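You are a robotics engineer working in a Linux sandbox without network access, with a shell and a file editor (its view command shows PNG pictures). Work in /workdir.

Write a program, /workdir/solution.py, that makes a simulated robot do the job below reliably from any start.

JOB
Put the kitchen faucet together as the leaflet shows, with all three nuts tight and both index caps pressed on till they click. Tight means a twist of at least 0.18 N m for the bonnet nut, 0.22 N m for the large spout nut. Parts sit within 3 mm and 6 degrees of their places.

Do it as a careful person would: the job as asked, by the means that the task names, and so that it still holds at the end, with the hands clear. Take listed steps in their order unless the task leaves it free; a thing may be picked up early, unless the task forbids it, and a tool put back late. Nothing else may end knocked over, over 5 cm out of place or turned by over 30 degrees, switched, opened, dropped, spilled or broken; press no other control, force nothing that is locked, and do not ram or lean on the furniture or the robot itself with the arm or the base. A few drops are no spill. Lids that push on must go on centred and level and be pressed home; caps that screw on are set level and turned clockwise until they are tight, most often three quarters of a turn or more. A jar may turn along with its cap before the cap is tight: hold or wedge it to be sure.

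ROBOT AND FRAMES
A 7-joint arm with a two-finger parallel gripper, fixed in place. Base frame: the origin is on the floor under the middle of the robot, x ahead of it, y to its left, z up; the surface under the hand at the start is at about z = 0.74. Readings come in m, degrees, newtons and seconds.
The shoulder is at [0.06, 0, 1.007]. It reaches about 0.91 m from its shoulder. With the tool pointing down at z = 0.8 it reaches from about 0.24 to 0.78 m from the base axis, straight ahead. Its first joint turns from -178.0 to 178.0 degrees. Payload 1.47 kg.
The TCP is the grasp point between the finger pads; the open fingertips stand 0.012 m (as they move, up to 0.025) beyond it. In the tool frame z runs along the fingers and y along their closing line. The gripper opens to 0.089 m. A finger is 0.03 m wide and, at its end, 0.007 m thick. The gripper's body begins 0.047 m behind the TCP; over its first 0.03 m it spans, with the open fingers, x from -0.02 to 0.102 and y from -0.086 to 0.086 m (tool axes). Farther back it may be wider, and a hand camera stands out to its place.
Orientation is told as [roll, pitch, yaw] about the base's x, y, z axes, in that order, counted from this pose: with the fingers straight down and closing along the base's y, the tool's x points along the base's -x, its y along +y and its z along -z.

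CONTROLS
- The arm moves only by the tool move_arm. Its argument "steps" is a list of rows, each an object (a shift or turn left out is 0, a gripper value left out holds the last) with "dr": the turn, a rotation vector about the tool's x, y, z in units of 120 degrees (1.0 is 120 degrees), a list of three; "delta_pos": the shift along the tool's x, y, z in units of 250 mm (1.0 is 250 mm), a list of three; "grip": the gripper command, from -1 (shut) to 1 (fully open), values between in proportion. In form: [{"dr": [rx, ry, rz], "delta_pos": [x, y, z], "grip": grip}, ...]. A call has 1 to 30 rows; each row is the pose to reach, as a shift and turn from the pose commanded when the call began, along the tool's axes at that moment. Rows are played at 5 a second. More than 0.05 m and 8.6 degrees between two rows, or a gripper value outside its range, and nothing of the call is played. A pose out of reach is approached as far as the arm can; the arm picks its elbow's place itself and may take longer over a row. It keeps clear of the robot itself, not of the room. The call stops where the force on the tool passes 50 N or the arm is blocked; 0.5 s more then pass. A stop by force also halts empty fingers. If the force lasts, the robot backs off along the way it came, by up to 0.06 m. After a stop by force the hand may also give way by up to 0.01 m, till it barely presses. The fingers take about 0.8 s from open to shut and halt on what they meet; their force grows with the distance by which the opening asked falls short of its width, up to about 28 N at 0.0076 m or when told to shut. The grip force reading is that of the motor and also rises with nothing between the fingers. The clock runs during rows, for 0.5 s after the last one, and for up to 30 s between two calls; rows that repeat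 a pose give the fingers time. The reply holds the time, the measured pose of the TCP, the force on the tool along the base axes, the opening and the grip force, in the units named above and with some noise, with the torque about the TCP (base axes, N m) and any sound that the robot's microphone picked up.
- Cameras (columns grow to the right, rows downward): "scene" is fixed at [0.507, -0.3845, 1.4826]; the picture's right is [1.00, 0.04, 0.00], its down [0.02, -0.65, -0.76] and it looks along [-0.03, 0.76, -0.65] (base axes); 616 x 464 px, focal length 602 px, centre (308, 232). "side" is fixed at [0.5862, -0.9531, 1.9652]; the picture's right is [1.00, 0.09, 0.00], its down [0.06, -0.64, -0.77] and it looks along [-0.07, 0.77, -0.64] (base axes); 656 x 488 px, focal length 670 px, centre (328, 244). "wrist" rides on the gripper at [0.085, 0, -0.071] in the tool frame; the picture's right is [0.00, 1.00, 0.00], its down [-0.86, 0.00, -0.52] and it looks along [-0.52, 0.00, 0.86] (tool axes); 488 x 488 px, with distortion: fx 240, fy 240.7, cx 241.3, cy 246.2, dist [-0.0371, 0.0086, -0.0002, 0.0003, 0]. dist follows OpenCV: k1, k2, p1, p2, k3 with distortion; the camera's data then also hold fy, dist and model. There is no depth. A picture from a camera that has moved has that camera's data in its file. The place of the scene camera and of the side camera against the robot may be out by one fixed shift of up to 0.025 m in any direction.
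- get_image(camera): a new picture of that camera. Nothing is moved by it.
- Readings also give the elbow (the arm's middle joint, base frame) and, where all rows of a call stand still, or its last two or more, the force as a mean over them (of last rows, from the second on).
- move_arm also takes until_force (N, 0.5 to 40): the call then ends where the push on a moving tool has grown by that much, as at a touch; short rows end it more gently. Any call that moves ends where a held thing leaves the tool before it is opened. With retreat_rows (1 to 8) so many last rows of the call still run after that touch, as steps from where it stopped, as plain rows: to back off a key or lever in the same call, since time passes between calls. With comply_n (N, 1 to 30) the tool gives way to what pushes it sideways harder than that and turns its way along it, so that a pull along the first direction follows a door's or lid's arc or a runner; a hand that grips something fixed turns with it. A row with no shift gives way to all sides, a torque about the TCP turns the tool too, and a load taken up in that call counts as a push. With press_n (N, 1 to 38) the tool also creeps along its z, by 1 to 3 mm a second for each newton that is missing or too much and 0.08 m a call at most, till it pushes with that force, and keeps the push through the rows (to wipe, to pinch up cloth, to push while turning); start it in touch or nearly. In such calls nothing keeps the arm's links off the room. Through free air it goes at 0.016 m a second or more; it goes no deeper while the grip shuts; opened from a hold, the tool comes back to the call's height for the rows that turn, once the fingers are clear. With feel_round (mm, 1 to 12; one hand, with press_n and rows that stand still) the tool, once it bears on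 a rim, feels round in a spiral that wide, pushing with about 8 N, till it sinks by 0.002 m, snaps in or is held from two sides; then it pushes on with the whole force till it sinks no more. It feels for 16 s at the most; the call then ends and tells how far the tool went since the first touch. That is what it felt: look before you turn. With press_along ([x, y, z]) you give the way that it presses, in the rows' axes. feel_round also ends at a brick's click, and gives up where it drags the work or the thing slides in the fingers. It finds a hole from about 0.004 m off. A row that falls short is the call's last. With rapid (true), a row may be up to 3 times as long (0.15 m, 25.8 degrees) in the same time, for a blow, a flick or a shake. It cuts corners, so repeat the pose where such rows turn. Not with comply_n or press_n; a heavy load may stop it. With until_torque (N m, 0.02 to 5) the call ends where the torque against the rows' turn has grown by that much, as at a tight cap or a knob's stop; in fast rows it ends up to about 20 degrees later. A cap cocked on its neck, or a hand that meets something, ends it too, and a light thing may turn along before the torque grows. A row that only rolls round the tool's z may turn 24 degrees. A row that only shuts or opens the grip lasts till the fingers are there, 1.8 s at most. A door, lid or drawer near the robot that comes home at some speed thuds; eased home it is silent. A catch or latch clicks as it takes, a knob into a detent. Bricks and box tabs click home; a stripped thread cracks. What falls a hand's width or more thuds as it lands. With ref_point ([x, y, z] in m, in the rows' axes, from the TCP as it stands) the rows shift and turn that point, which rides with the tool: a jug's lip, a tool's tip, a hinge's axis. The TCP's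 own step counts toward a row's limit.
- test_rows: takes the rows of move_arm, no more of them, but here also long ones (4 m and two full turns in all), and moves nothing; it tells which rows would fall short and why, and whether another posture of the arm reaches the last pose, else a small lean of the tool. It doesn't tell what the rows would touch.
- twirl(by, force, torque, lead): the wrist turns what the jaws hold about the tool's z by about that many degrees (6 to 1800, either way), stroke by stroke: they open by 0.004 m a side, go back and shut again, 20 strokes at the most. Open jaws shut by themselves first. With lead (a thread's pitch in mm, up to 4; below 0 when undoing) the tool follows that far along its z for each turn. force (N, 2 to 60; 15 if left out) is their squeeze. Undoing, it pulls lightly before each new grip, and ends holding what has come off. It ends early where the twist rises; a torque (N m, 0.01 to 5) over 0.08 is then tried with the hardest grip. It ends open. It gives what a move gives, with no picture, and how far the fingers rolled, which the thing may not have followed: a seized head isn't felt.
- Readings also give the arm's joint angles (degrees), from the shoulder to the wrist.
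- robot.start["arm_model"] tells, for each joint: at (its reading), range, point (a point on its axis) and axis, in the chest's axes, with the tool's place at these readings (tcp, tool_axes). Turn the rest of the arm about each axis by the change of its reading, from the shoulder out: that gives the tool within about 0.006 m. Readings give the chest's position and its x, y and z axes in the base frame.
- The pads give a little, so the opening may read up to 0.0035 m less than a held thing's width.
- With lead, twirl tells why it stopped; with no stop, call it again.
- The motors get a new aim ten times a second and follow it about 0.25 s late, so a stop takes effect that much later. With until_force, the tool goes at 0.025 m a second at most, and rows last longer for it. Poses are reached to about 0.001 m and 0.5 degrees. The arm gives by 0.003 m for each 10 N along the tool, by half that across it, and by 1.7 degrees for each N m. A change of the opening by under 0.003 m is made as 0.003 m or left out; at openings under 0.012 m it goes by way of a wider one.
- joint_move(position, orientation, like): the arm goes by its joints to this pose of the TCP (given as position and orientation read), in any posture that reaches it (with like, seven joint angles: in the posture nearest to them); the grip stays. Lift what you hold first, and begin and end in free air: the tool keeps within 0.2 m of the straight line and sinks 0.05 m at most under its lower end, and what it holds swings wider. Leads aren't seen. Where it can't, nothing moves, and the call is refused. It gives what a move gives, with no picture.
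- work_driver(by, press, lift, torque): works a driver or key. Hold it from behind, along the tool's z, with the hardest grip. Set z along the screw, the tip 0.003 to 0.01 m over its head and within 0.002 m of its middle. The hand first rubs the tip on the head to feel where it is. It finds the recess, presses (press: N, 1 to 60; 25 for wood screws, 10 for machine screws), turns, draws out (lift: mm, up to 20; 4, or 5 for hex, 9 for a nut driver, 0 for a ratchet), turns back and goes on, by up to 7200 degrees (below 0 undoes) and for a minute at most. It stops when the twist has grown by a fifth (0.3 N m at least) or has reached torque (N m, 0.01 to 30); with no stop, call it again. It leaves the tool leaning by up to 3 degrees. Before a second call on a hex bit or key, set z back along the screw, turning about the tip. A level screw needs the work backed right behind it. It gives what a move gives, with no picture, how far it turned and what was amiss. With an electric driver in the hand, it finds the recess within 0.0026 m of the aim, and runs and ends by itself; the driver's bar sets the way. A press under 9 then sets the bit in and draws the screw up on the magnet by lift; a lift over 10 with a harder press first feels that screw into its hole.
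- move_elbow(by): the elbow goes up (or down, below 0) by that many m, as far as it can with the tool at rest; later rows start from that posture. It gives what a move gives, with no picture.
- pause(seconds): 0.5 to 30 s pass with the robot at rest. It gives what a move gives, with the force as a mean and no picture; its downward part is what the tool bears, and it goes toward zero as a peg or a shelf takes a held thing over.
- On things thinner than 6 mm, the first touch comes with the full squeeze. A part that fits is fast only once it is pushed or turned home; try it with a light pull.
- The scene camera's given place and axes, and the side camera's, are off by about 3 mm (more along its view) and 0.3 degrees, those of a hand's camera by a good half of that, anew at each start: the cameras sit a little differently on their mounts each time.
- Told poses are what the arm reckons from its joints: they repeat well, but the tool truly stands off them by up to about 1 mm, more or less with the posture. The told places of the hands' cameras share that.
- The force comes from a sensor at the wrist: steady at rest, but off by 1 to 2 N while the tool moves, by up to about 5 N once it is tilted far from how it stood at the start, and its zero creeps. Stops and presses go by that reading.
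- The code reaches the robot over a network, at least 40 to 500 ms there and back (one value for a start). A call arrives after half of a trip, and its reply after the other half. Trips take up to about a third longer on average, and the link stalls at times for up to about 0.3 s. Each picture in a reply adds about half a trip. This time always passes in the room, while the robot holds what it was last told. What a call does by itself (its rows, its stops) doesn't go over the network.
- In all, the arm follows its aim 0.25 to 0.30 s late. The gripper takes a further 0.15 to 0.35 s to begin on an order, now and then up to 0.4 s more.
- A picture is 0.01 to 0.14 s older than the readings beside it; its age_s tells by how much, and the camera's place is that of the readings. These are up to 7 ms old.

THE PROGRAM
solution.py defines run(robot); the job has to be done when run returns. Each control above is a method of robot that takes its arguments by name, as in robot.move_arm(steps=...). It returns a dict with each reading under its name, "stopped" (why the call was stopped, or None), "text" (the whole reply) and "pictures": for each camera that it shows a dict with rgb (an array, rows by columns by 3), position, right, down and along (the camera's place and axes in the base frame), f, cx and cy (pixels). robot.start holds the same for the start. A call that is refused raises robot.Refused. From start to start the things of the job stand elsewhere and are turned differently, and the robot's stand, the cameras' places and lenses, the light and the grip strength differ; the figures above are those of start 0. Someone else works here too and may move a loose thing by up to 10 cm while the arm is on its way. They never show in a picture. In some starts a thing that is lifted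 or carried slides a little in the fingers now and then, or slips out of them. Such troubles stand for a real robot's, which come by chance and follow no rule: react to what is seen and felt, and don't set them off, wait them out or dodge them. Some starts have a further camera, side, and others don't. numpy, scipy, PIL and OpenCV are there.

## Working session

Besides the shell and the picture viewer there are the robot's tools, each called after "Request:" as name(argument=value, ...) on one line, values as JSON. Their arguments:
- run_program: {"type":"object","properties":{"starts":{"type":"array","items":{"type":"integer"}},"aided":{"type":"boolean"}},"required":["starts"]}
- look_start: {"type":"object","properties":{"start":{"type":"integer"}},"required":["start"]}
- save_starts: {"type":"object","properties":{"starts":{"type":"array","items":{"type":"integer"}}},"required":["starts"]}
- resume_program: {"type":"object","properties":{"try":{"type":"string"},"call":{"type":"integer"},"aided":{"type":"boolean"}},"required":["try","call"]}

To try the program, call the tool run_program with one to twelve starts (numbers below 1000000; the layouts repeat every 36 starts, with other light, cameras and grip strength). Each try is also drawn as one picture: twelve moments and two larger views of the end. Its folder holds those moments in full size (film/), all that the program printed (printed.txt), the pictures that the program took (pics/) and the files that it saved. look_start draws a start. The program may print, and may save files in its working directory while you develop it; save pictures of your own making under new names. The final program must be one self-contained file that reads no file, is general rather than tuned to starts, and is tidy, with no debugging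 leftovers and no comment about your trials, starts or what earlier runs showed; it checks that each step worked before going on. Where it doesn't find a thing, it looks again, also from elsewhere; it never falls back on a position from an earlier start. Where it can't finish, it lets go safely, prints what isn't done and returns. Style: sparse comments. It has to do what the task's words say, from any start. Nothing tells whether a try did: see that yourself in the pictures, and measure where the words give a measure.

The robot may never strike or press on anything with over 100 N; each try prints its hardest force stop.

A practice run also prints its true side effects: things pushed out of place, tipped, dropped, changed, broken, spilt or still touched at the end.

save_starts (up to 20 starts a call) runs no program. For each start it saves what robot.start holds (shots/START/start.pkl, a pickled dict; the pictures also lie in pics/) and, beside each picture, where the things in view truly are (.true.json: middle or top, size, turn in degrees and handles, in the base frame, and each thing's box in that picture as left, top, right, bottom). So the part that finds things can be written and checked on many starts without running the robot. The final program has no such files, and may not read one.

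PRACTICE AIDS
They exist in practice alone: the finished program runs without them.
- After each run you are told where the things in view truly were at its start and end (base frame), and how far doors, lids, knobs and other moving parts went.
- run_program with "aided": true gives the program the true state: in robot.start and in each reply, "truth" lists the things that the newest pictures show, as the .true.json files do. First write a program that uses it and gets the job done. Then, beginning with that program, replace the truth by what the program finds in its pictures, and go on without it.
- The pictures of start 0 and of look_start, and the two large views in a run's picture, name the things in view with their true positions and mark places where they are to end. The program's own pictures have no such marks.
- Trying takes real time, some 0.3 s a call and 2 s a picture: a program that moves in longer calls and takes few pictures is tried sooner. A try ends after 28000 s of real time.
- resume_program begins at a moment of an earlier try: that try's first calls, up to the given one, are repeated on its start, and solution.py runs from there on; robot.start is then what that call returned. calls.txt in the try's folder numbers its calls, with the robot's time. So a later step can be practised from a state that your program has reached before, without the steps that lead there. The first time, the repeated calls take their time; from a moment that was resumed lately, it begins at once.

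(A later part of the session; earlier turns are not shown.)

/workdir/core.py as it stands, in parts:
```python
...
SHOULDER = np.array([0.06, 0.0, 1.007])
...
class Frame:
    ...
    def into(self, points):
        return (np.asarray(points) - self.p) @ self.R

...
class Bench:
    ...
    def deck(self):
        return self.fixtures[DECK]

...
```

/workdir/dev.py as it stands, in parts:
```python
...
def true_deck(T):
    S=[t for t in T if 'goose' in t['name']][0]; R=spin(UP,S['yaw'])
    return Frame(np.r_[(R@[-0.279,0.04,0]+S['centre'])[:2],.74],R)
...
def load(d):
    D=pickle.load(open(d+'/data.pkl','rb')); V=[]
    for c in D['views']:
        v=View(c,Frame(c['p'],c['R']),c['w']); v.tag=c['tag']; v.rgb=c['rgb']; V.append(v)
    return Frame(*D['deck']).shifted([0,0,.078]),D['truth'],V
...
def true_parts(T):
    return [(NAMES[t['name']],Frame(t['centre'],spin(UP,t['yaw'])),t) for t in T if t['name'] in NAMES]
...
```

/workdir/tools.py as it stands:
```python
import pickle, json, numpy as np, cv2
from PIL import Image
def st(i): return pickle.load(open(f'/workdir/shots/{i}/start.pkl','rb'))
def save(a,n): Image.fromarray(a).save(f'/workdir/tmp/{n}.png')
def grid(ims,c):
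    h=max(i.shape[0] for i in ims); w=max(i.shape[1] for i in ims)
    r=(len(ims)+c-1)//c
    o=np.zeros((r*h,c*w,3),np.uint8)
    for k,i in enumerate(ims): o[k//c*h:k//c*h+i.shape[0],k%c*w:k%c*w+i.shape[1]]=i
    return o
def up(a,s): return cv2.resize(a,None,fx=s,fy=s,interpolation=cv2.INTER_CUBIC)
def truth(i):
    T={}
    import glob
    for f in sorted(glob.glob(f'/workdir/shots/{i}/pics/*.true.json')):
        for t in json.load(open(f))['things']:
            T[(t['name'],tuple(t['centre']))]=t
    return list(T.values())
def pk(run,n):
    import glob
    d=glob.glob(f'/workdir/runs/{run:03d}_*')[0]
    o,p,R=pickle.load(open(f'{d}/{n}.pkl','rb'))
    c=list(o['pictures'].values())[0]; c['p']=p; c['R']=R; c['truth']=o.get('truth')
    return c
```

```bash
cd /workdir && cat src/h_job.py
```

```text
# ---------------------------------------------------------------- the job

SIGHT = unit(np.array([-0.3, 0, 0.95]))
DABS = np.r_[ring(0, 0, 1), ring(0.0012, 0, 6), ring(0.0022, 0, 9)]
NUT_TRAVEL, TIGHT, SURELY_TIGHT = 0.005, 0.28, 0.4


class Job:
    def __init__(self, robot):
        self.robot, self.arm = robot, Arm(robot)
        self.rng = np.random.default_rng(0)
        self.mount, self.bench = Frame(np.zeros(3)), None
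        self.held, self.in_hand, self.least_width, self.rest_tilt = None, None, 0.0, 0.0
        self.todo, self.misses = list(STEPS), 0

    @property
    def plan(self):
        return Planner(self.bench)

    # ------------------------------------------------------------ moving

    def space(self, floor, width=None):
        """Room for the hand and its load; while a tall thing's place is unknown, only the air above everything."""
        width = self.arm.width if width is None else width
        if self.bench is None or self.bench.spout.frame is None:
            return Space([], width, floor=SHOULDER[2] + 0.012)
        return self.plan.space(width, [self.held], load_of(self.held.shape, self.in_hand) if self.held else None, floor)

    def withdraw(self, height=CRUISE):
        """Draws the hand up till it and its load are that high over the table."""
        space, pose = self.space(-1), self.arm.pose
        rise = self.bench.level + height - space.lowest(pose)
        if rise > 0.005:
            ends = [moved(pose, UP * rise), way_out(space, pose, rise)[1]]
            self.arm.glide(tool_at(ends[int(space.least(pose, ends[0]) < space.clearance(pose)[0] - 0.002)]), 0.03)

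    def travel(self, goal):
        if self.bench:
            self.withdraw()
        self.arm.raise_elbow()
        self.check_hold()
        path = self.space(CRUISE - 0.012).route(self.arm.pose, goal, self.rng)
        try:
            self.arm.follow(path, 0.5 if self.held else 1)
        finally:
            self.check_hold()

    def stand_tall(self):
        """Rises over everything and takes a posture with the elbow up and the camera outward."""
        self.arm.glide(self.arm.tool.shifted(UP * max(1.13 - self.arm.tool.p[2], 0)), 0.04)
        radial = heading(self.arm.tool.p - SHOULDER)
        self.arm.unwind(pose_of(SHOULDER + spin(UP, radial) @ [0.4, 0, 0.13], radial, 0))

    def open_to(self, width):
        """Sets the fingers if there is room for that here."""
        if abs(self.arm.width - width) > 0.003 and self.space(-1, width).clearance(self.arm.pose, 0)[0] > 0.005:
            self.arm.grip(width)

    # ------------------------------------------------------------ looking

    def view(self):
        view = View(self.arm.picture(), self.arm.tool, self.arm.width)
        view.correct(self.mount)
        return view

    def look(self, target, distance, swing=0, tilt=10):
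        """Takes a picture of the target from the free pose nearest to the one asked."""
        radial, poses, costs = heading(target - SHOULDER), [], []
        for s, t, farther in itertools.product(range(-120, 121, 15), range(0, 51, 10), (1, 1.15, 1.3, 1.6, 2)):
            poses.append(pose_of(target - hand_axes(radial + s, t) @ (SIGHT * distance * farther + EYE), radial + s, t))
            costs.append(abs(s - swing) / 60 + abs(t - tilt) / 30 + 3 * farther)
        return self.view_from(np.array(poses), costs)

    def peer(self, target, side, part):
        """Takes a close, slanting picture of the target with the camera toward that azimuth, as far as there is room."""
        wanted, poses, rays = spin(UP, side) @ [0.62, 0, 0.78], [], []
        for azimuth, tilt, off, distance in itertools.product(range(0, 360, 15), range(0, 61, 10), (10, 24, 38), (0.17, 0.2, 0.24, 0.3, 0.38)):
            axes = hand_axes(azimuth, tilt)
            rays.append(axes @ spin([0, 1, 0], -off) @ UP * -distance)
            poses.append(pose_of(target + rays[-1] - axes @ EYE, azimuth, tilt))
        poses, rays = np.array(poses), np.array(rays)
        sights = target + np.linspace(0.08, 1, 24)[:, None, None] * rays
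        hidden = np.min([solid.distance(sights).min(0) for solid in self.bench.solids([part])], axis=0) < 0.008
        costs = 3 * np.linalg.norm(unit(rays) - wanted, axis=1) + 12 * np.linalg.norm(rays, axis=1) + 0.3 * strain(poses) + 3 * hidden
        return [self.bench.unhidden(view, target, part) for view in self.view_from(poses, costs)]

    def view_from(self, poses, costs):
        costs = np.where(self.space(CRUISE).clearance(poses, 3) > 0.02, costs, np.inf)
        if not np.isfinite(costs.min()):
            return []
        self.travel(poses[costs.argmin()])
        return [self.view()]

    def deck_guesses(self, level):
        """Where the base may be: first by the fixed cameras, then by looking round with the hand."""
        pictures = self.robot.start['pictures']
        views = [View(pictures[name]) for name in ('scene', 'side') if name in pictures]
        guesses = sorted((guess for view in views for guess in brass_triples(view, level)[:2]), key=lambda guess: -guess[0])
        yield from (frame for _, frame in guesses)
        for radial in (30, -10, 70, -50, 110):
            for view in self.look(np.r_[(spin(UP, radial) @ [0.6, 0, 0])[:2], level], 0.4):
                yield from (frame for _, frame in brass_triples(view, level)[:2])

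    def find_deck(self):
        for guess, swing in zip(self.deck_guesses(0.74 + DECK.height), itertools.cycle((0, 40, -40))):
            if not 0.3 < np.linalg.norm(guess.p - SHOULDER) < 0.95:
                continue
            if guess.R[:, 1] @ (guess.p - SHOULDER) < 0:
                guess = guess @ Frame([0, 0, 0], spin(UP, 180))
            views = self.look(guess.p, 0.36, swing)
            turns = [guess @ Frame([0, 0, z], spin(UP, yaw)) for yaw in range(-5, 6) for z in (-0.012, 0, 0.012)]
            deck = refine(BASE, search(BASE, turns, views, 0.054, 0.002), views, freedoms(0.01, 0.01, 0.01, yaw=3))
            if agreement(BASE, deck, views)[0] > 0.53:
                return deck, views
        raise Failed('the faucet base was not found')

    def overview(self, deck, shift=0.0):
        stations = [(-0.28, -0.12, 0, 10), (-0.3, 0.06, 0, 20), (-0.16, 0.02, -70, 20), (0, -0.13, 0, 10),
                    (0.28, -0.12, 0, 10), (0.3, 0.07, 0, 25), (0.16, 0.02, 70, 20)]
        return [view for x, y, swing, tilt in stations
                for view in self.look(deck.out([x + shift, y + shift, -DECK.height]), 0.4, swing, tilt)]

    def study_table(self):
        self.stand_tall()
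        deck, views = self.find_deck()
        for shift in (0.0, 0.05, -0.05):
            views += self.overview(deck, shift)
            deck, self.mount = calibrate(deck, views, self.mount)
            bench = Bench(deck, views)
            if bench.find_fixtures(views) and bench.find_spout(views):
                break
        else:
            raise Failed('the leaflet, the blocks or the spout were not found')
        self.bench = bench
        views += [view for x, swing, tilt in ((0.05, 90, 0), (0.05, 0, 0), (-0.05, 0, 0), (-0.05, -90, 0), (0, -60, 40))
                  for view in self.look(deck.out([x, 0, 0]), 0.19, swing, tilt)]
        bench.fixtures[DECK], self.mount = calibrate(deck, views, self.mount)
        bench.fixtures[DECK], self.mount = calibrate(bench.deck.shifted(UP * self.feel_height()), views, self.mount, 0.00003)
        bench.find_fixtures(views)
        bench.find_spout(views)
        self.list_parts(views)

    def feel_height(self):
        """How much higher the ports stand by touch than by sight."""
        pose = self.touch(min(('hot', 'cold'), key=lambda port: np.linalg.norm(self.bench.port(port) - SHOULDER)), 0, 0.019)
        self.arm.press(4, 8)
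        higher = self.arm.tool.p[2] - pose[2]
        self.arm.glide(tool_at(moved(pose, UP * 0.035)))
        if abs(higher) > 0.007:
            raise Failed('the port is not where it was seen')
        return higher

    def inspect(self, guess, shapes):
        """Looks closely from several sides at what rests near a guess; None if it is none of the shapes."""
        def best_of(views):
            return max((self.bench.close_reading(shape, point, views) for shape in shapes), key=lambda part: part.score)

        self.open_to(OPEN)
        point, radial = guess.spot, heading(guess.spot - SHOULDER)
        self.bench.inspected.append(point)
        views = self.peer(point, radial - 55, guess) + self.peer(point, radial + 55, guess)
        best = best_of(views)
        if best.lying and best.score > 0.2:
            best = best_of(views + [view for end in (0, 180) for view in self.peer(point, heading(best.frame.axis) + end, guess)])
        best.sure = True
        return best if best.score > 0.28 else None

    def make_sure(self, part):
        if not part.sure:
            seen = self.inspect(part, [part.shape])
            if seen is None:
                raise Failed(f'the {part.shape.name} is not where it was')
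            part.frame, part.sure = seen.frame, True

    def list_parts(self, views):
        bench = self.bench
        for guess in bench.find_parts(views)[:8]:
            alike = [shape for shape in dict.fromkeys(bench.missing()) if shape.hue == guess.shape.hue]
            if alike and bench.has_room(guess):
                part = self.inspect(guess, alike) or guess.score > 0.45 and guess
                if part and part.shape in alike and bench.has_room(part):
                    part.sure = True
                    bench.parts.append(part)

    def survey(self, shift=0.0):
        """Looks over the whole table again."""
        self.withdraw(0.16)
        self.open_to(OPEN)
        views = self.overview(self.bench.deck, shift)
        self.bench.find_fixtures(views)
        if self.bench.spout.frame is None:
            self.bench.find_spout(views)
        self.list_parts(views)

    def spot_again(self, part):
        """Refits a part to a new picture; raises if it has been moved, or another part has come near it."""
        bench = self.bench
        view = self.view()
        views = [bench.unhidden(view, part.frame.p, part)]
        if not bench.shows(part, views):
            return
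        turns = range(-15, 16, 15) if part.shape.hexagon else [0]
        best = bench.reading(part.shape, [part.frame.turned(spin(UP, yaw), part.frame.p) for yaw in turns], views, 0.0072)
        if best.score < 0.18:
            raise Failed(f'the {part.shape.name} is not where it was')
        part.frame = best.frame
        loose, views = [other for other in bench.parts if other.loose and other.frame], [bench.unhidden(view)]
        for colour, spot in bench.spots(views, 0.45):
            known = any(np.linalg.norm((spot - other.frame.p)[:2]) < other.shape.radius + 0.022 for other in loose)
            shapes = dict.fromkeys(other.shape for other in loose if other.shape.hue == colour)
            if shapes and not known and np.linalg.norm(spot - part.spot) < 0.08:
                if bench.best_reading(shapes, spot, views, [UPRIGHT]).score > 0.6:
                    raise Failed('a part has been moved')

    def still_there(self, part):
        """Checks from close by that the part lies where the hand is going, and refines its place."""
        views = [self.bench.unhidden(self.view(), part.frame.p, part)]
        if self.bench.shows(part, views):
            best = self.bench.reading(part.shape, [part.frame], views, 0)
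            if np.linalg.norm(best.frame.p - part.frame.p) > 0.006 or agreement(part.shape, best.frame, views)[0] < 0.22:
                raise Failed(f'the {part.shape.name} is not under the fingers')
            part.frame = best.frame

    # ------------------------------------------------------------ handling

    def pick(self, part, port):
        """Takes a loose part and returns the grasp."""
        arm = self.arm
        self.make_sure(part)
        for attempt in range(4):
            grasp = self.plan.grasp(part, port)
            if grasp is None:
                raise Failed(f'the {part.shape.name} cannot be gripped where it lies')
            near = np.linalg.norm(grasp.above[:3] - arm.tool.p) < 0.012 and np.abs(grasp.above - arm.pose)[3:].max() < 12
            if attempt and near:
                break
            self.open_to(grasp.opening)
            self.travel(grasp.above)
            if attempt < 3:
                self.spot_again(part)
        if abs(arm.width - grasp.opening) > 0.002:
            arm.grip(grasp.opening)
        arm.glide(tool_at(grasp.above))
        top = part.frame.p[2] + part.shape.drop(part.frame.R * [[1], [-1], [-1]])
        clear = (top + 0.012 - self.space(-1).lowest(grasp.pose)) / (grasp.above - grasp.pose)[2]
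        arm.glide(tool_at(grasp.pose + (grasp.above - grasp.pose) * min(clear, 0.9)), until_force=6)
        if not arm.stopped:
            self.still_there(part)
            arm.glide(tool_at(grasp.pose), until_force=5)
        if arm.stopped and np.linalg.norm(arm.tool.p - grasp.pose[:3]) > 0.003:
            self.bench.blocked.append(grasp.pose)
            raise Failed(f'the fingers met something on the way to the {part.shape.name}')
        if not arm.stopped:
            arm.glide(tool_at(grasp.pose))
        self.still_there(part)
        self.take(part, grasp.aim.least, grasp.aim.most)
        self.rest_tilt = grasp.final_tilt
        arm.glide(tool_at(grasp.above))
        self.check_hold()
        return grasp

    def take(self, part, least, most):
        arm, opening = self.arm, self.arm.width
        arm.grip(0)
        if not least - 0.0035 < arm.width < most + 0.003:
            arm.grip(opening)
            raise Failed(f'the {part.shape.name} was not gripped properly')
        self.held, self.in_hand, self.least_width = part, gripped(arm.tool, part.frame), least - 0.0045

    def lose(self, part, how):
        """Notes that a part may now lie anywhere, any way up."""
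        self.held, part.frame, part.port = None, None, None
        self.bench.fallen.add(part.shape)
        self.bench.inspected.clear()
        raise Failed(f'the {part.shape.name} {how}')

    def check_hold(self):
        arm, part = self.arm, self.held
        if part and (arm.width < self.least_width or 'left the tool' in (arm.stopped or '')):
            arm.rest()
            arm.rest()
            if arm.width < 0.003:
                self.lose(part, 'slipped out of the fingers')
            if arm.width < self.least_width:
                self.least_width = 0.003
                raise Failed(f'the {part.shape.name} has shifted in the fingers')

    def load_has_slid(self):
        """Looks whether the load has slid or swung between the pads, and if so notes how it is held now."""
        shape, views, tool = self.held.shape, [self.view()], self.arm.tool
        frame, pads = tool @ self.in_hand, tool.out([0, 0, tip_reach(self.arm.width) - 0.012])
        slides = np.arange(0, 0.03 if shape is SPOUT else 0.016, 0.001)
        trials = [frame.turned(spin(tool.R[:, 1], swing), pads).shifted(-UP * slide) for swing in range(-15, 16, 3) for slide in slides]
< truncated lines 296-310 >
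... the hand can do that."""
        arm, part = self.arm, self.held
        places = (self.plan.resting_place(part, self.in_hand, tilt, arm.width) for tilt in (self.rest_tilt, arm.pose[4], 0, 30))
        place = next(filter(None, places), None)
        if place is None:
            raise Failed(f'there is no room to set the {part.shape.name} down')
        self.travel(moved(place[0], UP * CRUISE))
        arm.glide(tool_at(moved(place[0], UP * 0.02)), until_force=6)
        arm.glide(tool_at(moved(place[0], UP * -0.004)), until_force=2.5)
        self.release(0.024)
        self.withdraw()

    def hover(self, find_seat, height):
        """Brings the load over its place; returns the tool's frame for when it is seated."""
        for _ in range(3):
            seat = find_seat()
            self.travel(moved(seat, UP * height))
            if not self.load_has_slid():
                return tool_at(seat)
        raise Failed(f'the {self.held.shape.name} keeps sliding in the fingers')

    def insert(self, port):
        """Seats the held part on its port and lets go."""
        part, fit = self.held, FITS[self.held.shape]

        def find_seat():
            place = self.plan.port_pose(part, self.in_hand, port)
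            if place is None:
                raise Failed(f'the {part.shape.name} cannot be brought to its port')
            return place[0]

        travel = fit.entry - fit.seat
        self.sink(self.hover(find_seat, travel + 0.015), travel, fit.push)
        if part.shape.hexagon:
            self.arm.press(fit.push, 8, comply_n=1.5)
        self.release(0.016)
        part.port, part.frame = port, self.plan.seated(part.shape, port, self.arm.pose[3] + 90).frame
        self.withdraw(DECK.height + max(fit.entry, fit.seat + part.shape.height) + 0.014)

    def sink(self, seat, travel, push):
        """Lowers the tool to a frame, feeling for the hole if the load bears on a rim."""
        arm = self.arm

        def short():
            self.check_hold()
            if np.linalg.norm((arm.tool.p - seat.p)[:2]) > 0.008:
                raise Failed(f'the {self.held.shape.name} slid off its place')
            return arm.tool.p[2] - seat.p[2]

        for spiral in (3, 5):
            # The bushing would tip in the fingers if dragged over the rim, so it first dabs for the hole.
            for aside in DABS if self.held.shape is BUSHING else DABS[:1]:
                arm.glide(seat.shifted(aside + UP * (travel + 0.004)), until_force=6)
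                arm.glide(seat.shifted(aside - UP * 0.002), until_force=2.5)
                if short() < travel - 0.003:
                    break
            if short() > travel - 0.003 and aside.any():
                arm.glide(seat.shifted(UP * (travel + 0.004)), until_force=6)
                arm.glide(seat, until_force=2.5)
            before, caught = np.inf, False
            while 0.002 < short() < before - 0.0015:
                before = short()
                arm.press(push, feel_round=spiral)
                caught = bool(arm.stopped)
                if short() > 0.002 and (caught or short() < travel - 0.002):
                    arm.press(push, 20, comply_n=1.5)
            # A load that has slid down in the fingers bottoms out early.
            if short() < (min(0.012, 0.6 * travel) if caught else 0.003):
                return
            arm.glide(arm.tool.shifted(UP * (travel + 0.012 - short())), 0.005, comply_n=1.5)
        raise Failed(f'the {self.held.shape.name} did not go into its place')

    def touch(self, port, height, opening):
        """Lowers the fingertips onto what stands that high over a port; returns the pose at which they should meet it."""
        pose = self.plan.over_port(port, height, opening, range(0, 360, 15), lambda tilt: (-0.0145 * (tilt > 0), 0))
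        self.arm.grip(opening)
        self.travel(moved(pose, UP * 0.03))
        self.arm.glide(tool_at(moved(pose, UP * 0.008)), until_force=6)
        self.arm.glide(tool_at(moved(pose, UP * -0.004)), until_force=3)
        return pose

    def press_home(self, part):
        """Presses on the part's top with the fingertips and checks its height, and a cap's click."""
        arm, fit = self.arm, FITS[part.shape]
        self.withdraw(DECK.height + fit.entry + part.shape.height + 0.005 if fit is CAP_FIT else CRUISE)
        pose = self.touch(part.port, fit.seat + part.shape.height, fit.probe)
        for force in (16, 26, 38, 46):
            if force < 40:
                arm.press(force, 14, comply_n=2)
            else:
                arm.glide(arm.tool.shifted(UP * -0.0025), 0.0005)
            proud = arm.tool.p[2] - pose[2]
            caught = fit is not CAP_FIT or any('snap' in sound or 'click' in sound for sound in arm.sounds)
            if proud < -0.003 or proud < 0.001 and force >= fit.push and caught:
                break
        arm.ease()
        arm.glide(tool_at(moved(pose, UP * 0.035)))
        if proud < -0.003:
            self.lose(part, 'is not on its port')
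        if proud > 0.002 or not caught:
            raise Failed(f'the {part.shape.name} is not home')

    def twist(self, centre, rest):
        """The steady torque that the hand bears about an upright axis, counted from a reading at rest."""
        readings = []
        for _ in range(4):
            self.arm.rest()
            readings.append((self.arm.torque + np.cross(self.arm.tool.p - centre, self.arm.force - rest[0]))[2] - rest[1])
        return np.mean(readings)

    def pull_tight(self, centre, rest):
        """Turns on by small steps while the twist builds up; returns whether the nut is tight."""
        arm, width, twists = self.arm, self.arm.width, []
        for _ in range(14):
            arm.play([arm.tool.turned(spin(UP, -2), centre)] * 2)
            twists.append(self.twist(centre, rest))
            steady = np.mean(twists[-2:])
            if len(twists) >= 4 and (steady > SURELY_TIGHT or steady < 0.08 or arm.width > width + 0.001):
                break
        arm.play([arm.tool.turned(spin(UP, 0.5), centre)])
        return np.convolve(twists, [0.5, 0.5]).max() > TIGHT

    def tighten(self, part):
        """Screws a nut down in strokes of one flat, until it bears the twist."""
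        arm, fit, centre = self.arm, FITS[part.shape], self.bench.port(part.port)
        opening = fit.width + 0.02
        pose = self.plan.over_port(part.port, fit.seat - NUT_TRAVEL + fit.hold + 0.002, opening, part.frame.yaw + np.arange(30, 390, 60),
                                   lambda tilt: pad_spot((tilt, fit.hold - 0.002)), 90)
        start = tool_at(pose).shifted(-tool_at(pose).axis * (tip_reach(fit.width) - tip_reach(opening)))
        arm.grip(opening)
        self.travel(moved(pose, UP * 0.06))
        arm.glide(start, until_force=6)
        if arm.stopped:
            raise Failed(f'the fingers met the {part.shape.name}')
        arm.glide(start)
        arm.rest()
        rest, begin = (arm.force, arm.torque[2]), 0.0
        for _ in range(36):
            arm.grip(0)
            if not fit.width - 0.004 < arm.width < 2 * part.shape.radius + 0.002:
                arm.grip(opening)
                self.lose(part, 'is not on its port')
            on_flats = arm.width < fit.width + 0.0025
            if on_flats:
                arm.turn(centre, 60 - begin, until_torque=0.15)
            tight = on_flats and bool(arm.stopped) and self.pull_tight(centre, rest)
            reached = np.degrees(Rotation.from_matrix(start.R @ arm.tool.R.T).as_rotvec()[2])
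            part.turned += reached - begin
            part.frame = part.frame.turned(spin(UP, begin - reached), centre)
            arm.grip(opening)
            if tight:
                break
            begin = (reached + 20 * (not on_flats) + 4) % 60 - 4
            arm.turn(centre, begin - reached)
            arm.glide(start.turned(spin(UP, -begin), centre))
        else:
            raise Failed(f'the {part.shape.name} does not get tight')
        part.frame = part.frame.shifted(-UP * NUT_TRAVEL)
        self.withdraw(DECK.height + 0.066)
        if part.turned < 360:
            raise Failed(f'the {part.shape.name} jammed')

    # ------------------------------------------------------------ the spout

    def see_spout(self, spout):
        self.open_to(0.05)
        target = spout.frame.out([0, -0.03, 0.08])
        views = self.look(target, 0.26, -50, 45) + self.look(target, 0.26, 50, 45)
        fits = [refine(SPOUT, spout.frame @ Frame([0, 0, 0], spin(UP, yaw)), views, freedoms(0.0005, 0.0005, 0.002, 1, 1, 5), (6, 4, 3, 2))
                for yaw in (0, -5, 5, -10, 10, -20, 20)]
        spout.frame = max(fits, key=lambda frame: agreement(SPOUT, frame, views)[0])
        if agreement(SPOUT, spout.frame, views)[0] < 0.36:
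            self.lose(spout, 'is not where it was')

    def take_spout(self, spout, seated):
        arm, grip = self.arm, spout.frame @ self.plan.spout_hold(spout, seated)
        self.travel(pose_near(grip.shifted(-0.075 * grip.axis)))
        arm.grip(0.05)
        arm.glide(grip, until_force=6)
        if arm.stopped:
            raise Failed('the fingers met the spout')
        arm.glide(grip)
        self.take(spout, 0.02, 0.02)

    def leave_spout(self, seat, port):
        """Pushes the held spout down into a hole and lets go; it then sags toward its nozzle."""
        arm, spout = self.arm, self.held
        if spout.port:
            arm.glide(seat @ self.in_hand.inverse(), comply_n=2)
        else:
            self.sink(self.hover(lambda: pose_near(seat @ self.in_hand.inverse()), SPOUT.foot + 0.02), SPOUT.foot, 12)
        arm.press(16, 12, comply_n=1.5)
        self.release(0.03)
        spout.port, spout.frame = port, seat @ Frame([0, 0, 0], spin([1, 0, 0], 2.5))
        arm.glide(arm.tool.shifted(-0.075 * arm.tool.axis))

    def fit_spout(self):
        """Moves the spout from its stand to the middle port and turns it till it points to the front."""
        spout, seated = self.bench.spout, Frame(self.bench.port('middle') + UP * SPOUT_SEAT, self.bench.deck.R)
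        if spout.frame is None:
            raise Failed('the spout was not found')
        for _ in range(4):
            self.see_spout(spout)
            if np.linalg.norm((spout.frame.p - seated.p) / [3, 3, 5]) < 0.001 and abs(wrap(spout.frame.yaw - seated.yaw)) < 2.5:
                return
            self.take_spout(spout, seated)
            if not spout.port:
                self.arm.glide(self.arm.tool.shifted(spout.frame.axis * (SPOUT.foot + 0.012)), 0.005, comply_n=1)
                self.check_hold()
                self.load_has_slid()
            self.leave_spout(seated, 'middle')
        raise Failed('the spout does not sit straight')

    # ------------------------------------------------------------ the steps

    def clear_ways(self):
        """Moves out any part that the growing faucet would shut in."""
        for shift in (0.04, -0.04):
            if self.bench.missing():
                self.survey(shift)
        for part in [part for part in self.bench.parts if part.loose]:
            if self.plan.gets_shut_in(part):
                self.pick(part, None)
                self.set_down()

    def fetch(self, shape, port):
        """Brings a part onto its port, turning it upright on the way if need be."""
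        bench = self.bench
        loose = [part for part in bench.parts if part.shape is shape and part.loose]
        if not loose:
            if shape in bench.fallen and self.misses % 3 == 2:
                # It may have dropped right onto its port; the next step feels for it there.
                bench.parts.append(self.plan.seated(shape, port))
                return bench.parts[-1]
            raise Failed(f'the {shape.name} was not found')
        part = min(loose, key=lambda part: np.linalg.norm(part.frame.p - bench.port(port)))
        for _ in range(7):
            self.make_sure(part)
            crowder = self.plan.crowder(part, port)
            if crowder:
                self.pick(crowder, None)
                part.sure = False
            elif self.pick(part, port).aim.port:
                self.arm.sounds.clear()
                self.insert(port)
                return part
            self.set_down()
        raise Failed(f'the {shape.name} could not be turned upright')

    def assemble(self, shape, port):
        if shape is SPOUT:
            return self.fit_spout()
        part = next((part for part in self.bench.parts if (part.shape, part.port) == (shape, port)), None) or self.fetch(shape, port)
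        if shape.hexagon:
            self.tighten(part)
        else:
            self.press_home(part)

    def free_hand(self):
        """Puts the spout back in its stand, and anything else on the table."""
        self.arm.rest()
        if self.held and self.held.shape is SPOUT:
            self.leave_spout(Frame(self.bench.fixtures[SPOUT_STAND].p, spin(UP, self.held.frame.yaw)), None)
        elif self.held:
            self.set_down()

    def recover(self):
        """Frees the hand and looks at everything anew."""
        arm = self.arm
        if self.bench:
            self.free_hand()
            blind = self.bench.spout.frame is None
            if blind and arm.tool.p[2] < SHOULDER[2]:
                arm.grip(0.05)
                arm.glide(arm.tool.shifted(-0.075 * arm.tool.axis), until_force=8)
            self.withdraw(0.16)
            if blind or self.misses > 1 or arm.joints[5] < 0:
                self.stand_tall()
            self.survey(0.04 * (self.misses % 3 - 1))

    def persist(self, action, tries):
        """Does the action, recovering between tries; returns whether it worked."""
        for self.misses in range(tries):
            try:
                if self.misses:
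                    self.recover()
                action()
                return True
            except Exception as trouble:
                print(f'Trouble: {trouble}.')
        return False

    def leave(self):
        """Ends with the hand empty and clear; a load that can't be put away is lowered till it rests."""
        for step in (self.free_hand, self.lower_load, lambda: self.bench and self.withdraw(0.16), self.stand_tall):
            self.persist(step, 1)

    def lower_load(self):
        if self.held:
            self.arm.glide(self.arm.tool.shifted(UP * (self.bench.level - self.arm.tool.p[2])), until_force=3)
            self.release(0.024)

    def run(self):
        if self.persist(self.study_table, 3):
            self.persist(self.clear_ways, 4)
            while self.todo and self.persist(lambda: self.assemble(*self.todo[0]), 9):
                self.todo.pop(0)
        self.leave()
        if self.todo:
            print('Not done: ' + ', '.join(f'{shape.name} ({port})' for shape, port in self.todo))


def run(robot):
    Job(robot).run()
```

```bash
cd /workdir && sed -n 288,315p src/h_job.py; cat trace_dev.py; cat ed.py; cat ev.sh ctx.sh; ls; ls shots | head -80
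```

```text
                raise Failed(f'the {part.shape.name} has shifted in the fingers')

    def load_has_slid(self):
        """Looks whether the load has slid or swung between the pads, and if so notes how it is held now."""
        shape, views, tool = self.held.shape, [self.view()], self.arm.tool
        frame, pads = tool @ self.in_hand, tool.out([0, 0, tip_reach(self.arm.width) - 0.012])
        slides = np.arange(0, 0.03 if shape is SPOUT else 0.016, 0.001)
        trials = [frame.turned(spin(tool.R[:, 1], swing), pads).shifted(-UP * slide) for swing in range(-15, 16, 3) for slide in slides]
        best = max(trials, key=lambda trial: agreement(shape, trial, views)[0])
        play = np.c_[tool.R.T[:2] * 0.0007, np.zeros((2, 3))]
        before, after = (agreement(shape, refine(shape, trial, views, play, (2, 1.5)), views)[0] for trial in (frame, best))
        if after > before + 0.2:
            self.in_hand = tool.inverse() @ best
            self.rest_tilt = upright_tilt(self.in_hand)
        return after > before + 0.2

    def release(self, slack):
        self.arm.ease()
        self.held.frame, self.held.sure, self.held = self.arm.tool @ self.in_hand, False, None
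        self.arm.grip(self.arm.width + slack)

    def set_down(self):
        """Rests the held part on a clear bit of the table, as it was meant to if the hand can do that."""
        arm, part = self.arm, self.held
        places = (self.plan.resting_place(part, self.in_hand, tilt, arm.width) for tilt in (self.rest_tilt, arm.pose[4], 0, 30))
        place = next(filter(None, places), None)
        if place is None:
            raise Failed(f'there is no room to set the {part.shape.name} down')
# development wrapper: traces the job and stores its pictures
import sys,pickle,time,traceback; sys.path.insert(0,'/workdir')
import core
from core import *
np.set_printoptions(suppress=True,linewidth=200,precision=4)
NAMES={'hot cartridge':HOT_CARTRIDGE,'cold cartridge':COLD_CARTRIDGE,'spout bushing':BUSHING,'bonnet nut':BONNET_NUT,'large spout nut':LARGE_NUT,'faucet knob':KNOB,'hot index cap':HOT_CAP,'cold index cap':COLD_CAP}
class Spy:
    def __init__(s,r): s.r=r; s.start=r.start; s.Refused=r.Refused; s.n=0; s.t=0; s.truth=r.start.get('truth'); s.log=open('log.txt','w'); s.job=None; s.drop=None; s.w=.089
    def __getattr__(s,name):
        f=getattr(s.r,name)
        def g(**k):
            if name=='move_arm' and s.drop is not None and s.job.held and 'press_n' not in k and 'grip' not in k['steps'][0]:
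                rows=k['steps']
                if s.drop<len(rows):
                    rows=[dict(r) for r in rows+rows[-1:]*8]; i=s.drop; s.drop=None
                    rows[i]['grip']=min(2*(s.w+.008)/.089-1,1); rows[i+3]['grip']=-1; k['steps']=rows[:min(i+7,30)] if i+3<30 else rows[i-5:i+7]
                    print('DROP',s.job.held.shape.name,'#%d'%s.n,file=s.log,flush=True)
                    o=f(**k); s.n+=1; o=s.r.pause(seconds=.5); o['stopped']='the held thing left the tool'; f2=lambda **k:o
                else: s.drop-=len(rows); f2=f
            else: f2=f
            o=f2(**k); s.n+=1; s.w=o.get('width',s.w)
            if o.get('truth'): s.truth=o['truth']
            if 'time' in o: s.t=o['time']
            if 'position' in o:
                print(s.n,name,len(k.get('steps',[])),{a:b for a,b in k.items() if a not in('steps','press_along','like','position','orientation')},'t%.1f'%s.t,np.array(o['position']),np.array(o['orientation']),'F',np.array(o['force']),'T',np.array(o['ft_torque']),'w',o['width'],o['stopped'],[l for l in o['text'].splitlines() if l.startswith(('heard','felt','out of','fell'))],file=s.log,flush=True)
            else: print(s.n,name,k,file=s.log,flush=True)
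            return o
        return g
def make(robot,Base=Job):
    spy=Spy(robot); shots=[]; stack=[]
    class J(Base):
        def view(s):
            pic=s.arm.picture(); v=View(pic,s.arm.tool,s.arm.width); v.correct(s.mount)
            shots.append(dict(pic=pic,p=s.arm.tool.p,R=s.arm.tool.R,w=s.arm.width,tag='/'.join(stack),truth=spy.truth,n=spy.n,aim=getattr(s,'aim',None),mount=(s.mount.p,s.mount.R),
                held=s.held and s.held.shape.name,in_hand=s.held and (s.in_hand.p,s.in_hand.R),deck=s.bench and (s.bench.deck.p,s.bench.deck.R)))
            return v
        def inspect(s,guess,shapes):
            s.aim=point=guess.spot; r=Base.inspect(s,guess,shapes)
            T=[t for t in spy.truth or [] if t['name'] in NAMES and np.linalg.norm(point-t['centre'])<.035]
            print('      seen',r and (r.shape.name,round(lean(r.frame.axis)),round(heading(r.frame.axis)),round(r.score,2)),(s.bench.deck.into(point)*1e3+[0,0,78]).round(),'TRUE',[(t['name'],t['tilt'],r and round(1e3*np.linalg.norm(r.frame.p-t['centre']),1)) for t in T],file=spy.log); return r
        def take(s,part,*a):
            print('      take',part.shape.name,round(lean(part.frame.axis)),'tilt',round(s.arm.pose[4]),np.array(a),file=spy.log); return Base.take(s,part,*a)
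        def feel_height(s):
            r=Base.feel_height(s); print('height %.1f -> %.4f'%(r*1e3,s.bench.deck.p[2]+r)); return r
        def load_has_slid(s):
            stack.append('look_at_load'); old=s.in_hand; r=Base.load_has_slid(s); stack.pop()
            if r: print('SLID',s.held.shape.name,'#%d'%spy.n,((s.in_hand.p-old.p)*1e3).round(1),round(upright_tilt(s.in_hand)-upright_tilt(old),1))
            return r
    def wrapm(name):
        f=getattr(J,name)
        def g(s,*a,**k):
            d=[x.shape.name if isinstance(x,Part) else getattr(x,'name',x) for x in a if isinstance(x,(Part,str,Turned,Spout))]
            stack.append(name); print('  '*len(stack)+'>',name,*d,'#%d t%.0f'%(spy.n,spy.t),file=spy.log,flush=True)
            try: return f(s,*a,**k)
            except Failed as e:
                if not hasattr(e,'said'): e.said=1; print('  '*len(stack)+'!',name,e,file=spy.log,flush=True); e.args=('%s [#%d %s]'%(e,spy.n,name),)
                raise
            except Exception as e:
                if not hasattr(e,'said'): e.said=1; print('EXC',name,'#%d'%spy.n,traceback.format_exc()[-600:])
                raise
            finally: stack.pop()
        setattr(J,name,g)
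    for n,f in vars(Base).items():
        if callable(f) and not isinstance(f,staticmethod) and n in TRACED: wrapm(n)
    job=J(spy); spy.job=job; return job,spy,shots
TRACED='inspect fetch leave take_spout leave_spout free_hand still_there see_spout pull_tight study_table survey pick insert sink press_home tighten set_down fit_spout recover assemble spot_again release find_deck clear_ways right_spout final_check look_at_load'.split()
def go(robot,main=lambda job:job.run()):
    job,spy,shots=make(robot); t=time.process_time()
    try: main(job)
    except Failed as e: print('Stopped:',e,[(s.name,p) for s,p in job.todo][:2])
    except Exception: traceback.print_exc(file=sys.stdout)
    print('calls',spy.n,'time',round(spy.t),'cpu',round(time.process_time()-t),'pics',len(shots))
    pickle.dump(shots,open('shots.pkl','wb'))

def drops(job):
    """drop every part somewhere on its way, then photograph the result"""
    spy=job.robot; rng=np.random.default_rng(int(abs(spy.start['pictures']['scene']['position'][0])*1e6)); job.study_table(); B=job.bench
    for shape,port in STEPS[:-1]:
        L=[p for p in B.parts if p.shape is shape and p.loose and p.frame]
        if not L: continue
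        part=L[0]
        try:
            g=job.plan.grasp(part,port)
            if not g or g.gap<.005: B.parts.remove(part); continue
            n=np.linalg.norm((part.frame.p-B.port(port))[:2])/.02
            spy.drop=int(rng.uniform(1,8+n)); job.pick(part,port); f=FITS[shape]
            seat=job.plan.port_pose(part,job.in_hand,port)[0]; job.travel(moved(seat,UP*(f.entry-f.seat+.015)))
            spy.drop=0; job.arm.glide(job.arm.tool); job.check_hold()
        except Failed as e:
            if 'slipped' not in str(e): print('skip',e)
            else: print('dropped',shape.name,'at',(B.deck.into(job.arm.tool.p)*1e3).round())
        spy.drop=None; B.parts.remove(part); job.withdraw(.14)
    job.open_to(OPEN); spy.mark='drops'
    job.overview(B.deck)
    for x,sw,t in((-.08,0,10),(.08,0,10),(-.06,-80,20),(.06,80,20),(0,0,45)): job.look(B.deck.out([x,0,-.03]),.24,sw,t)
    T=[t for t in spy.truth if t['name'] in NAMES]
    for t in T:
        print(t['name'],(B.deck.into(t['centre'])*1e3+[0,0,78]).round(),t['tilt'])
        if t['centre'][2]>.7 and (t['tilt']>45 or rng.uniform()<.5) and 'cart' not in t['name']: job.look(np.array(t['centre']),.17,rng.uniform(-60,60),10)

def nuts(job):
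    """place and release the large nut many times"""
    rng=np.random.default_rng(1); job.study_table(); B=job.bench; arm=job.arm
    job.assemble(BUSHING,'middle')
    part=[p for p in B.parts if p.shape is LARGE_NUT][0]; f=FITS[LARGE_NUT]; travel=f.entry-f.seat
    job.pick(part,'middle'); seat=job.hover(lambda:job.plan.port_pose(part,job.in_hand,'middle')[0],travel+.015); out=[]
    for k in range(30):
        off=np.r_[rng.normal(0,.0005,2),0]
        job.sink(seat.shifted(off),travel,f.push); z0=arm.tool.p[2]-seat.p[2]
        if k%2: arm.press(8,8,comply_n=1.5)
        if arm.force[2]>3: arm.press(1,8,comply_n=1)
        p=arm.tool.p; F=arm.force; arm.grip(arm.width+.016); d=(arm.tool.p-p)*1e3
        print('AB'[k%2],'z %.1f %.1f'%(z0*1e3,(p[2]-seat.p[2])*1e3),'F',F,'d',d.round(1),arm.stopped or '')
        arm.glide(seat); arm.glide(seat); arm.grip(0); c=B.port('middle')
        for j in range(4):
            arm.turn(c,-20)
            arm.glide(arm.tool.shifted(UP*(travel+.01)),until_force=8)
            if not arm.stopped: break
        else: print('cannot lift',arm.force); arm.grip(.06); break
        if j: print('   needed',j+1)
        arm.glide(seat.shifted(UP*(travel+.015)))

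def dropjob(job):
    """the whole job, with most parts let go once somewhere on the way"""
    spy=job.robot; rng=np.random.default_rng(int(abs(spy.start['pictures']['scene']['position'][0])*1e6)); job.study_table(); job.persist(job.clear_ways,4); B=job.bench; lost=set()
    for shape,port in STEPS[:-1]:
        if (port,'base') in lost and shape in(KNOB,HOT_CAP,COLD_CAP): continue
        L=[p for p in B.parts if p.shape is shape and p.loose]
        n=min([np.linalg.norm((p.frame.p-B.port(port))[:2]) for p in L]+[.4])/.02
        spy.drop=int(rng.uniform(2,9+n)) if rng.uniform()<(.5 if shape.hexagon else .8) else None; t0=spy.n; print('--',shape.name,port,spy.drop,end=': ')
        act=lambda:job.assemble(shape,port)
        ok=job.persist(act,5); spy.drop=None; print('ok' if ok else 'FAILED',spy.n-t0)
        if not ok:
            job.persist(job.free_hand,1); B.parts=[p for p in B.parts if p.frame or p is B.spout]
            if shape in(HOT_CARTRIDGE,COLD_CARTRIDGE,KNOB) : lost.add((port,'base'))
    job.leave()

def regrasp(job):
    """drop each part in the early carry and only bring it upright into the hand again"""
    spy=job.robot; rng=np.random.default_rng(int(abs(spy.start['pictures']['scene']['position'][0])*1e6)); job.study_table(); job.persist(job.clear_ways,4); B=job.bench
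    def insert(port):
        part=job.held; f=FITS[part.shape]
        if left[0]:
            left[0]-=1; seat=job.plan.port_pose(part,job.in_hand,port)[0]; goal=moved(seat,UP*(f.entry-f.seat+.015))
            n=len(between(job.arm.pose,goal,.02,7)); spy.drop=int(rng.uniform(0,max(n-2,1))); job.travel(goal); spy.drop=None
        job.set_down(); part.port='away'
    job.insert=insert
    for shape,port in STEPS[:-1]:
        left=[1]; t0=spy.n; print('--',shape.name,end=': ')
        ok=job.persist(lambda:job.fetch(shape,port),2 if not any(p.shape is shape for p in B.parts) else 5); spy.drop=None; print('ok' if ok else 'FAILED',spy.n-t0)
        if not ok: job.persist(job.free_hand,1); B.parts=[p for p in B.parts if p.frame or p is B.spout]
        for p in B.parts:
            if p.port=='away': p.port=None
            elif p.port: B.parts.remove(p)
    job.leave()
def sub(f,a,b):
    f='src/'+f; s=open(f).read(); assert s.count(a)==1,(f,s.count(a),a); open(f,'w').write(s.replace(a,b))
def span(f,a,b,new):
    f='src/'+f; s=open(f).read(); assert s.count(a)==1,(f,s.count(a),a); i=s.index(a); j=s.index(b,i); open(f,'w').write(s[:i]+new+s[j:])
A,B,C,D,E,F,G,H='a_base.py b_shapes.py c_vision.py d_space.py e_arm.py f_bench.py g_plan.py h_job.py'.split()
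#!/bin/bash
# ev.sh run from to : events and stops only
awk -v a=$2 -v b=$3 '{ if ($1 ~ /^[0-9]+$/) n=$1; if (n>=a && n<=b) print }' runs/$1/log.txt | grep -E "seen|take |!|TOUCH|changed by|> (pick|set_down|insert)|heard|DROP" | sed -E "s/ +/ /g; s/move_arm //; s/stopped in row [0-9]+: //; s/the force on the tool changed by as much as was asked.*/TOUCH/; s/; the commanded pose.*//; s/ None \[\]//; s/'//g" | cut -c1-160
#!/bin/bash
# ctx.sh run_start call before [after]
L=$(ls -d /workdir/runs/$1)/log.txt; n=$(grep -n "^$2 " $L | head -1 | cut -d: -f1)
sed -n "$((n-$3)),$((n+${4:-1}))p" $L | sed -E "s/ +/ /g; s/move_arm //; s/stopped in row [0-9]+: //; s/the force on the tool changed by as much as was asked.*/TOUCH/; s/; the commanded pose.*//; s/ None \[\]//; s/'//g" | cut -c1-190
__pycache__
build.sh
core.py
crop.py
ctx.sh
d1.py
dev.py
e2e.py
ed.py
ev.sh
g_job_old.py
ins.py
lib0.py
m1.py
m2.py
mkins.py
pics
pr.sh
replay.py
runs
shots
show.py
slide.py
solution.py
src
start0
t1.py
t10.py
t11.py
t12.py
t13.py
t14.py
t15.py
t16.py
t17.py
t18.py
t19.py
t2.py
t20.py
t21.py
t22.py
t23.py
t24.py
t25.py
t26.py
t27.py
t28.py
t29.py
t3.py
t30.py
t31.py
t32.py
t33.py
t34.py
t35.py
t36.py
t37.py
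t38.py
t39.py
t4.py
t40.py
t41.py
t42.py
t43.py
t44.py
t45.py
t46.py
t47.py
t48.py
t49.py
t5.py
t50.py
t51.py
t52.py
t53.py
t54.py
t55.py
t56.py
t57.py
t58.py
t59.py
t6.py
t60.py
t61.py
t62.py
t63.py
t64.py
t65.py
t7.py
t8.py
t9.py
tmp
tools.py
tq.py
trace_dev.py
vis0.py
0
1
10
11
12
13
14
15
16
17
18
19
2
20
21
22
23
24
25
26
27
28
29
3
30
31
32
33
34
35
4
5
6
7
8
9
```

```bash
cd /workdir && cat t8.py; ls shots/0 shots/0/pics; python3 -c "
import json;d=json.load(open('shots/0/pics/000_scene.true.json'));print(json.dumps(d)[:2500])"
```

```text
# offline grasp planning on the true layouts
from dev import *
import tools
def world(i):
    T=tools.truth(i); deck=true_deck(T).shifted([0,0,.078])
    B=Bench.__new__(Bench); B.blocked=[]; L=[t for t in T if 'leaf' in t['name']]
    lx=deck.into(L[0]['centre'])[0] if L else 0
    B.fixtures={DECK:deck,LEAFLET:deck@Frame([lx,.083,-.078]),RACK:deck@Frame([-.28,-.035,-.053]),SPOUT_STAND:deck@Frame([.28,.015,-.04])}
    B.parts=[Part(SPOUT,deck@Frame([.28,.015,-.04],spin([1,0,0],1.8)))]
    for sh,fr,t in true_parts(T):
        if t['tilt']>45: fr=Frame(fr.p,spin(UP,t['yaw'])@spin([0,1,0],81))
        else: fr.p[2]=.74+sh.height/2
        B.parts.append(Part(sh,fr))
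    return B
def desc(g): return 'w%.0f:'%((g.opening-g.aim.width)*1e3)*int(g.opening-g.aim.width>.025)+'%d/%d%s%s'%(g.pose[3]-heading(g.pose[:3]-SHOULDER),g.pose[4],'' if g.gap>.008 else '(%.0f)'%(g.gap*1e3),'' if g.aim.port else 'E' if g.aim.endwise else 'S%d>%d'%(g.aim.slant,g.final_tilt))
if __name__=='__main__':
  for i in eval(sys.argv[1]):
    B=world(i); P=Planner(B); out=[]; t0=time.time()
    for p in B.parts[1:]:
        if P.gets_shut_in(p):
            g=P.grasp(p,None); ih=gripped(tool_at(g.pose),p.frame); p.frame=tool_at(P.resting_place(p,ih,g.final_tilt,g.aim.width)[0])@ih; out.append('CLEAR %s %s;'%(p.shape.name,desc(g)))
    for sh,port in STEPS:
        try:
            if sh is SPOUT:
                h=P.spout_hold(B.parts[0],Frame(B.port('middle')+UP*.013,B.deck.R)); q=pose_near(h); out.append('sp %d/%d'%(wrap(q[3]-90),q[4])); continue
            L=[p for p in B.parts if p.shape is sh and p.loose]
            if not L: out.append('?'); continue
            p=min(L,key=lambda part: np.linalg.norm(part.frame.p-B.port(port)))
            c=P.crowder(p,port); out+=['CROWD '+c.shape.name] if c else []; g=P.grasp(p,port); out.append(desc(g) if g else 'FAIL[%s %s]'%(sh.name,B.deck.into(p.frame.p)[:2].round(3)))
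            f=FITS[sh]; p.port=port; p.frame=P.seated(sh,port).frame
            if sh.hexagon: q=P.over_port(port,.005,f.width+.02,np.arange(30,390,60),lambda t:pad_spot((t,f.hold-.002)),75)
            else: q=P.over_port(port,f.seat+sh.height,f.probe,range(0,360,15),lambda t:(-.0145*(t>0),0))
            if q[4]: out[-1]+='^%d'%q[4]
        except Failed as e: out.append('FAIL '+str(e))
    print(i,' '.join(out),'%.0fs'%(time.time()-t0),flush=True)
shots/0:
pics
start.pkl

shots/0/pics:
000_scene.json
000_scene.png
000_scene.true.json
000_side.json
000_side.png
000_side.true.json
000_wrist.json
000_wrist.png
000_wrist.true.json
{"time_s": 0.0, "things": [{"name": "hot cartridge", "centre": [0.434, 0.635, 0.777], "size": [0.026, 0.026, 0.074], "yaw": -82.0, "tilt": 0, "foot_top_z": [0.74, 0.814], "box": [282, 148, 294, 181]}, {"name": "faucet knob", "centre": [0.247, 0.4, 0.752], "size": [0.047, 0.045, 0.024], "yaw": -109.0, "tilt": 0, "foot_top_z": [0.74, 0.764], "box": [162, 235, 190, 259]}, {"name": "cold cartridge", "centre": [0.389, 0.391, 0.777], "size": [0.026, 0.026, 0.074], "yaw": -98.0, "tilt": 0, "foot_top_z": [0.74, 0.814], "box": [247, 224, 261, 260]}, {"name": "faucet knob", "centre": [0.546, 0.166, 0.752], "size": [0.047, 0.045, 0.024], "yaw": 4.0, "tilt": 0, "foot_top_z": [0.74, 0.764], "box": [328, 340, 360, 372]}, {"name": "spout bushing", "centre": [0.484, 0.208, 0.756], "size": [0.034, 0.032, 0.032], "yaw": 122.0, "tilt": 0, "foot_top_z": [0.74, 0.772], "box": [293, 316, 315, 345]}, {"name": "gooseneck spout", "centre": [0.71, 0.101, 0.852], "size": [0.03, 0.138, 0.218], "yaw": -45.0, "tilt": 2, "foot_top_z": [0.741, 0.963], "box": [439, 286, 514, 378]}, {"name": "bonnet nut", "centre": [0.417, 0.547, 0.752], "size": [0.037, 0.043, 0.024], "yaw": -176.0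, "tilt": 0, "foot_top_z": [0.74, 0.764], "box": [267, 189, 287, 211]}, {"name": "hot index cap", "centre": [0.306, 0.603, 0.747], "size": [0.019, 0.019, 0.014], "yaw": 79.0, "tilt": 0, "foot_top_z": [0.74, 0.754], "box": [220, 179, 230, 189]}, {"name": "bonnet nut", "centre": [0.464, 0.14, 0.752], "size": [0.037, 0.043, 0.024], "yaw": -40.0, "tilt": 0, "foot_top_z": [0.74, 0.764], "box": [273, 354, 302, 386]}, {"name": "cold index cap", "centre": [0.56, 0.09, 0.747], "size": [0.019, 0.019, 0.014], "yaw": -165.0, "tilt": 0, "foot_top_z": [0.74, 0.754], "box": [348, 395, 362, 411]}, {"name": "large spout nut", "centre": [0.405, 0.283, 0.751], "size": [0.045, 0.052, 0.022], "yaw": -150.0, "tilt": 0, "foot_top_z": [0.74, 0.762], "box": [241, 283, 274, 312]}, {"name": "faucet leaflet", "centre": [0.677, 0.431, 0.873], "size": [0.42, 0.193, 0.265], "yaw": -45.0, "tilt": 0, "foot_top_z": [0.74, 1.005], "box": [299, 64, 577, 338]}]}
```

```bash
cd /workdir && cat > t66.py <<'E'
from dev import *
import tools
P=[];S=[]
for i in range(36):
    T=tools.truth(i); deck=true_deck(T)
    q=np.array([deck.into(fr.p) for sh,fr,t in true_parts(T)]); P.append(q)
    print(i,'shoulder',deck.into(SHOULDER)[:2].round(2),'x',q[:,0].min().round(2),q[:,0].max().round(2),'y',q[:,1].min().round(2),q[:,1].max().round(2))
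E
python3 t66.py; ls tmp/*.png | head -50; cat t65.py | head -40
```

```text
0 shoulder [-0.11 -0.57] x -0.36 0.18 y -0.19 0.14
1 shoulder [-0.21 -0.57] x -0.33 0.2 y -0.19 0.07
2 shoulder [-0.16 -0.62] x -0.36 0.22 y -0.19 0.14
3 shoulder [-0.16 -0.62] x -0.28 0.35 y -0.19 0.1
4 shoulder [ 0.04 -0.52] x -0.31 0.26 y -0.2 0.04
5 shoulder [-0.26 -0.52] x -0.39 0.31 y -0.19 0.09
6 shoulder [-0.16 -0.57] x -0.37 0.35 y -0.19 0.0
7 shoulder [-0.21 -0.57] x -0.25 0.34 y -0.19 0.07
8 shoulder [-0.11 -0.62] x -0.31 0.38 y -0.22 0.06
9 shoulder [-0.06 -0.62] x -0.28 0.26 y -0.18 0.17
10 shoulder [-0.26 -0.57] x -0.38 0.21 y -0.17 0.08
11 shoulder [-0.06 -0.62] x -0.35 0.32 y -0.2 0.1
12 shoulder [-0.06 -0.67] x -0.35 0.23 y -0.16 0.1
13 shoulder [-0.11 -0.57] x -0.39 0.19 y -0.21 0.06
14 shoulder [-0.26 -0.57] x -0.37 0.19 y -0.19 0.06
15 shoulder [-0.06 -0.57] x -0.38 0.23 y -0.18 -0.06
16 shoulder [-0.16 -0.52] x -0.3 0.2 y -0.19 0.04
17 shoulder [-0.11 -0.62] x -0.24 0.38 y -0.17 0.09
18 shoulder [-0.21 -0.67] x -0.34 0.35 y -0.19 0.04
19 shoulder [-0.21 -0.62] x -0.38 0.21 y -0.21 0.03
20 shoulder [-0.16 -0.67] x -0.3 0.21 y -0.19 0.07
21 shoulder [ 0.05 -0.55] x -0.37 0.25 y -0.17 0.1
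22 shoulder [-0.39 -0.51] x -0.35 0.24 y -0.17 0.16
23 shoulder [-0.11 -0.67] x -0.34 0.23 y -0.17 0.12
24 shoulder [-0.11 -0.52] x -0.31 0.27 y -0.17 0.16
25 shoulder [-0.16 -0.52] x -0.32 0.25 y -0.17 0.02
26 shoulder [-0.26 -0.62] x -0.3 0.19 y -0.2 0.07
27 shoulder [-0.06 -0.67] x -0.37 0.21 y -0.17 0.01
28 shoulder [-0.21 -0.62] x -0.33 0.22 y -0.2 -0.06
29 shoulder [-0.21 -0.57] x -0.27 0.21 y -0.23 0.11
30 shoulder [-0.11 -0.57] x -0.27 0.2 y -0.21 -0.06
31 shoulder [-0.16 -0.67] x -0.36 0.28 y -0.19 -0.01
32 shoulder [ 0.25 -0.55] x -0.33 0.35 y -0.18 0.1
33 shoulder [-0.16 -0.62] x -0.35 0.23 y -0.17 0.11
34 shoulder [-0.21 -0.57] x -0.37 0.2 y -0.19 0.1
35 shoulder [-0.21 -0.62] x -0.38 0.23 y -0.18 0.1
tmp/a.png
tmp/a38.png
tmp/a48.png
tmp/b.png
tmp/c.png
from dev import *
import tools
ims=[]
for i in eval(sys.argv[1]):
    S=pickle.load(open('shots/%d/start.pkl'%i,'rb')); deck=true_deck(tools.truth(i)); name='side' if 'side' in S['pictures'] else 'scene'
    v=View(S['pictures'][name]); im=S['pictures'][name]['rgb'].copy()
    c=deck.out([[-.44,-.245,0],[.44,-.245,0],[.44,.29,0],[-.44,.29,0]])
    cv2.polylines(im,[v.pixels(c).astype('i4')],True,(0,255,0),1); ims.append(label(cv2.resize(im,(440,330),interpolation=cv2.INTER_AREA),'%d %s'%(i,name)))
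save(tile(ims,4),'a')
```

```bash
cd /workdir && python3 t65.py "[3,8,12,20,22,26,29,32,33,35,17,18]"
```

```text
(no output)
```

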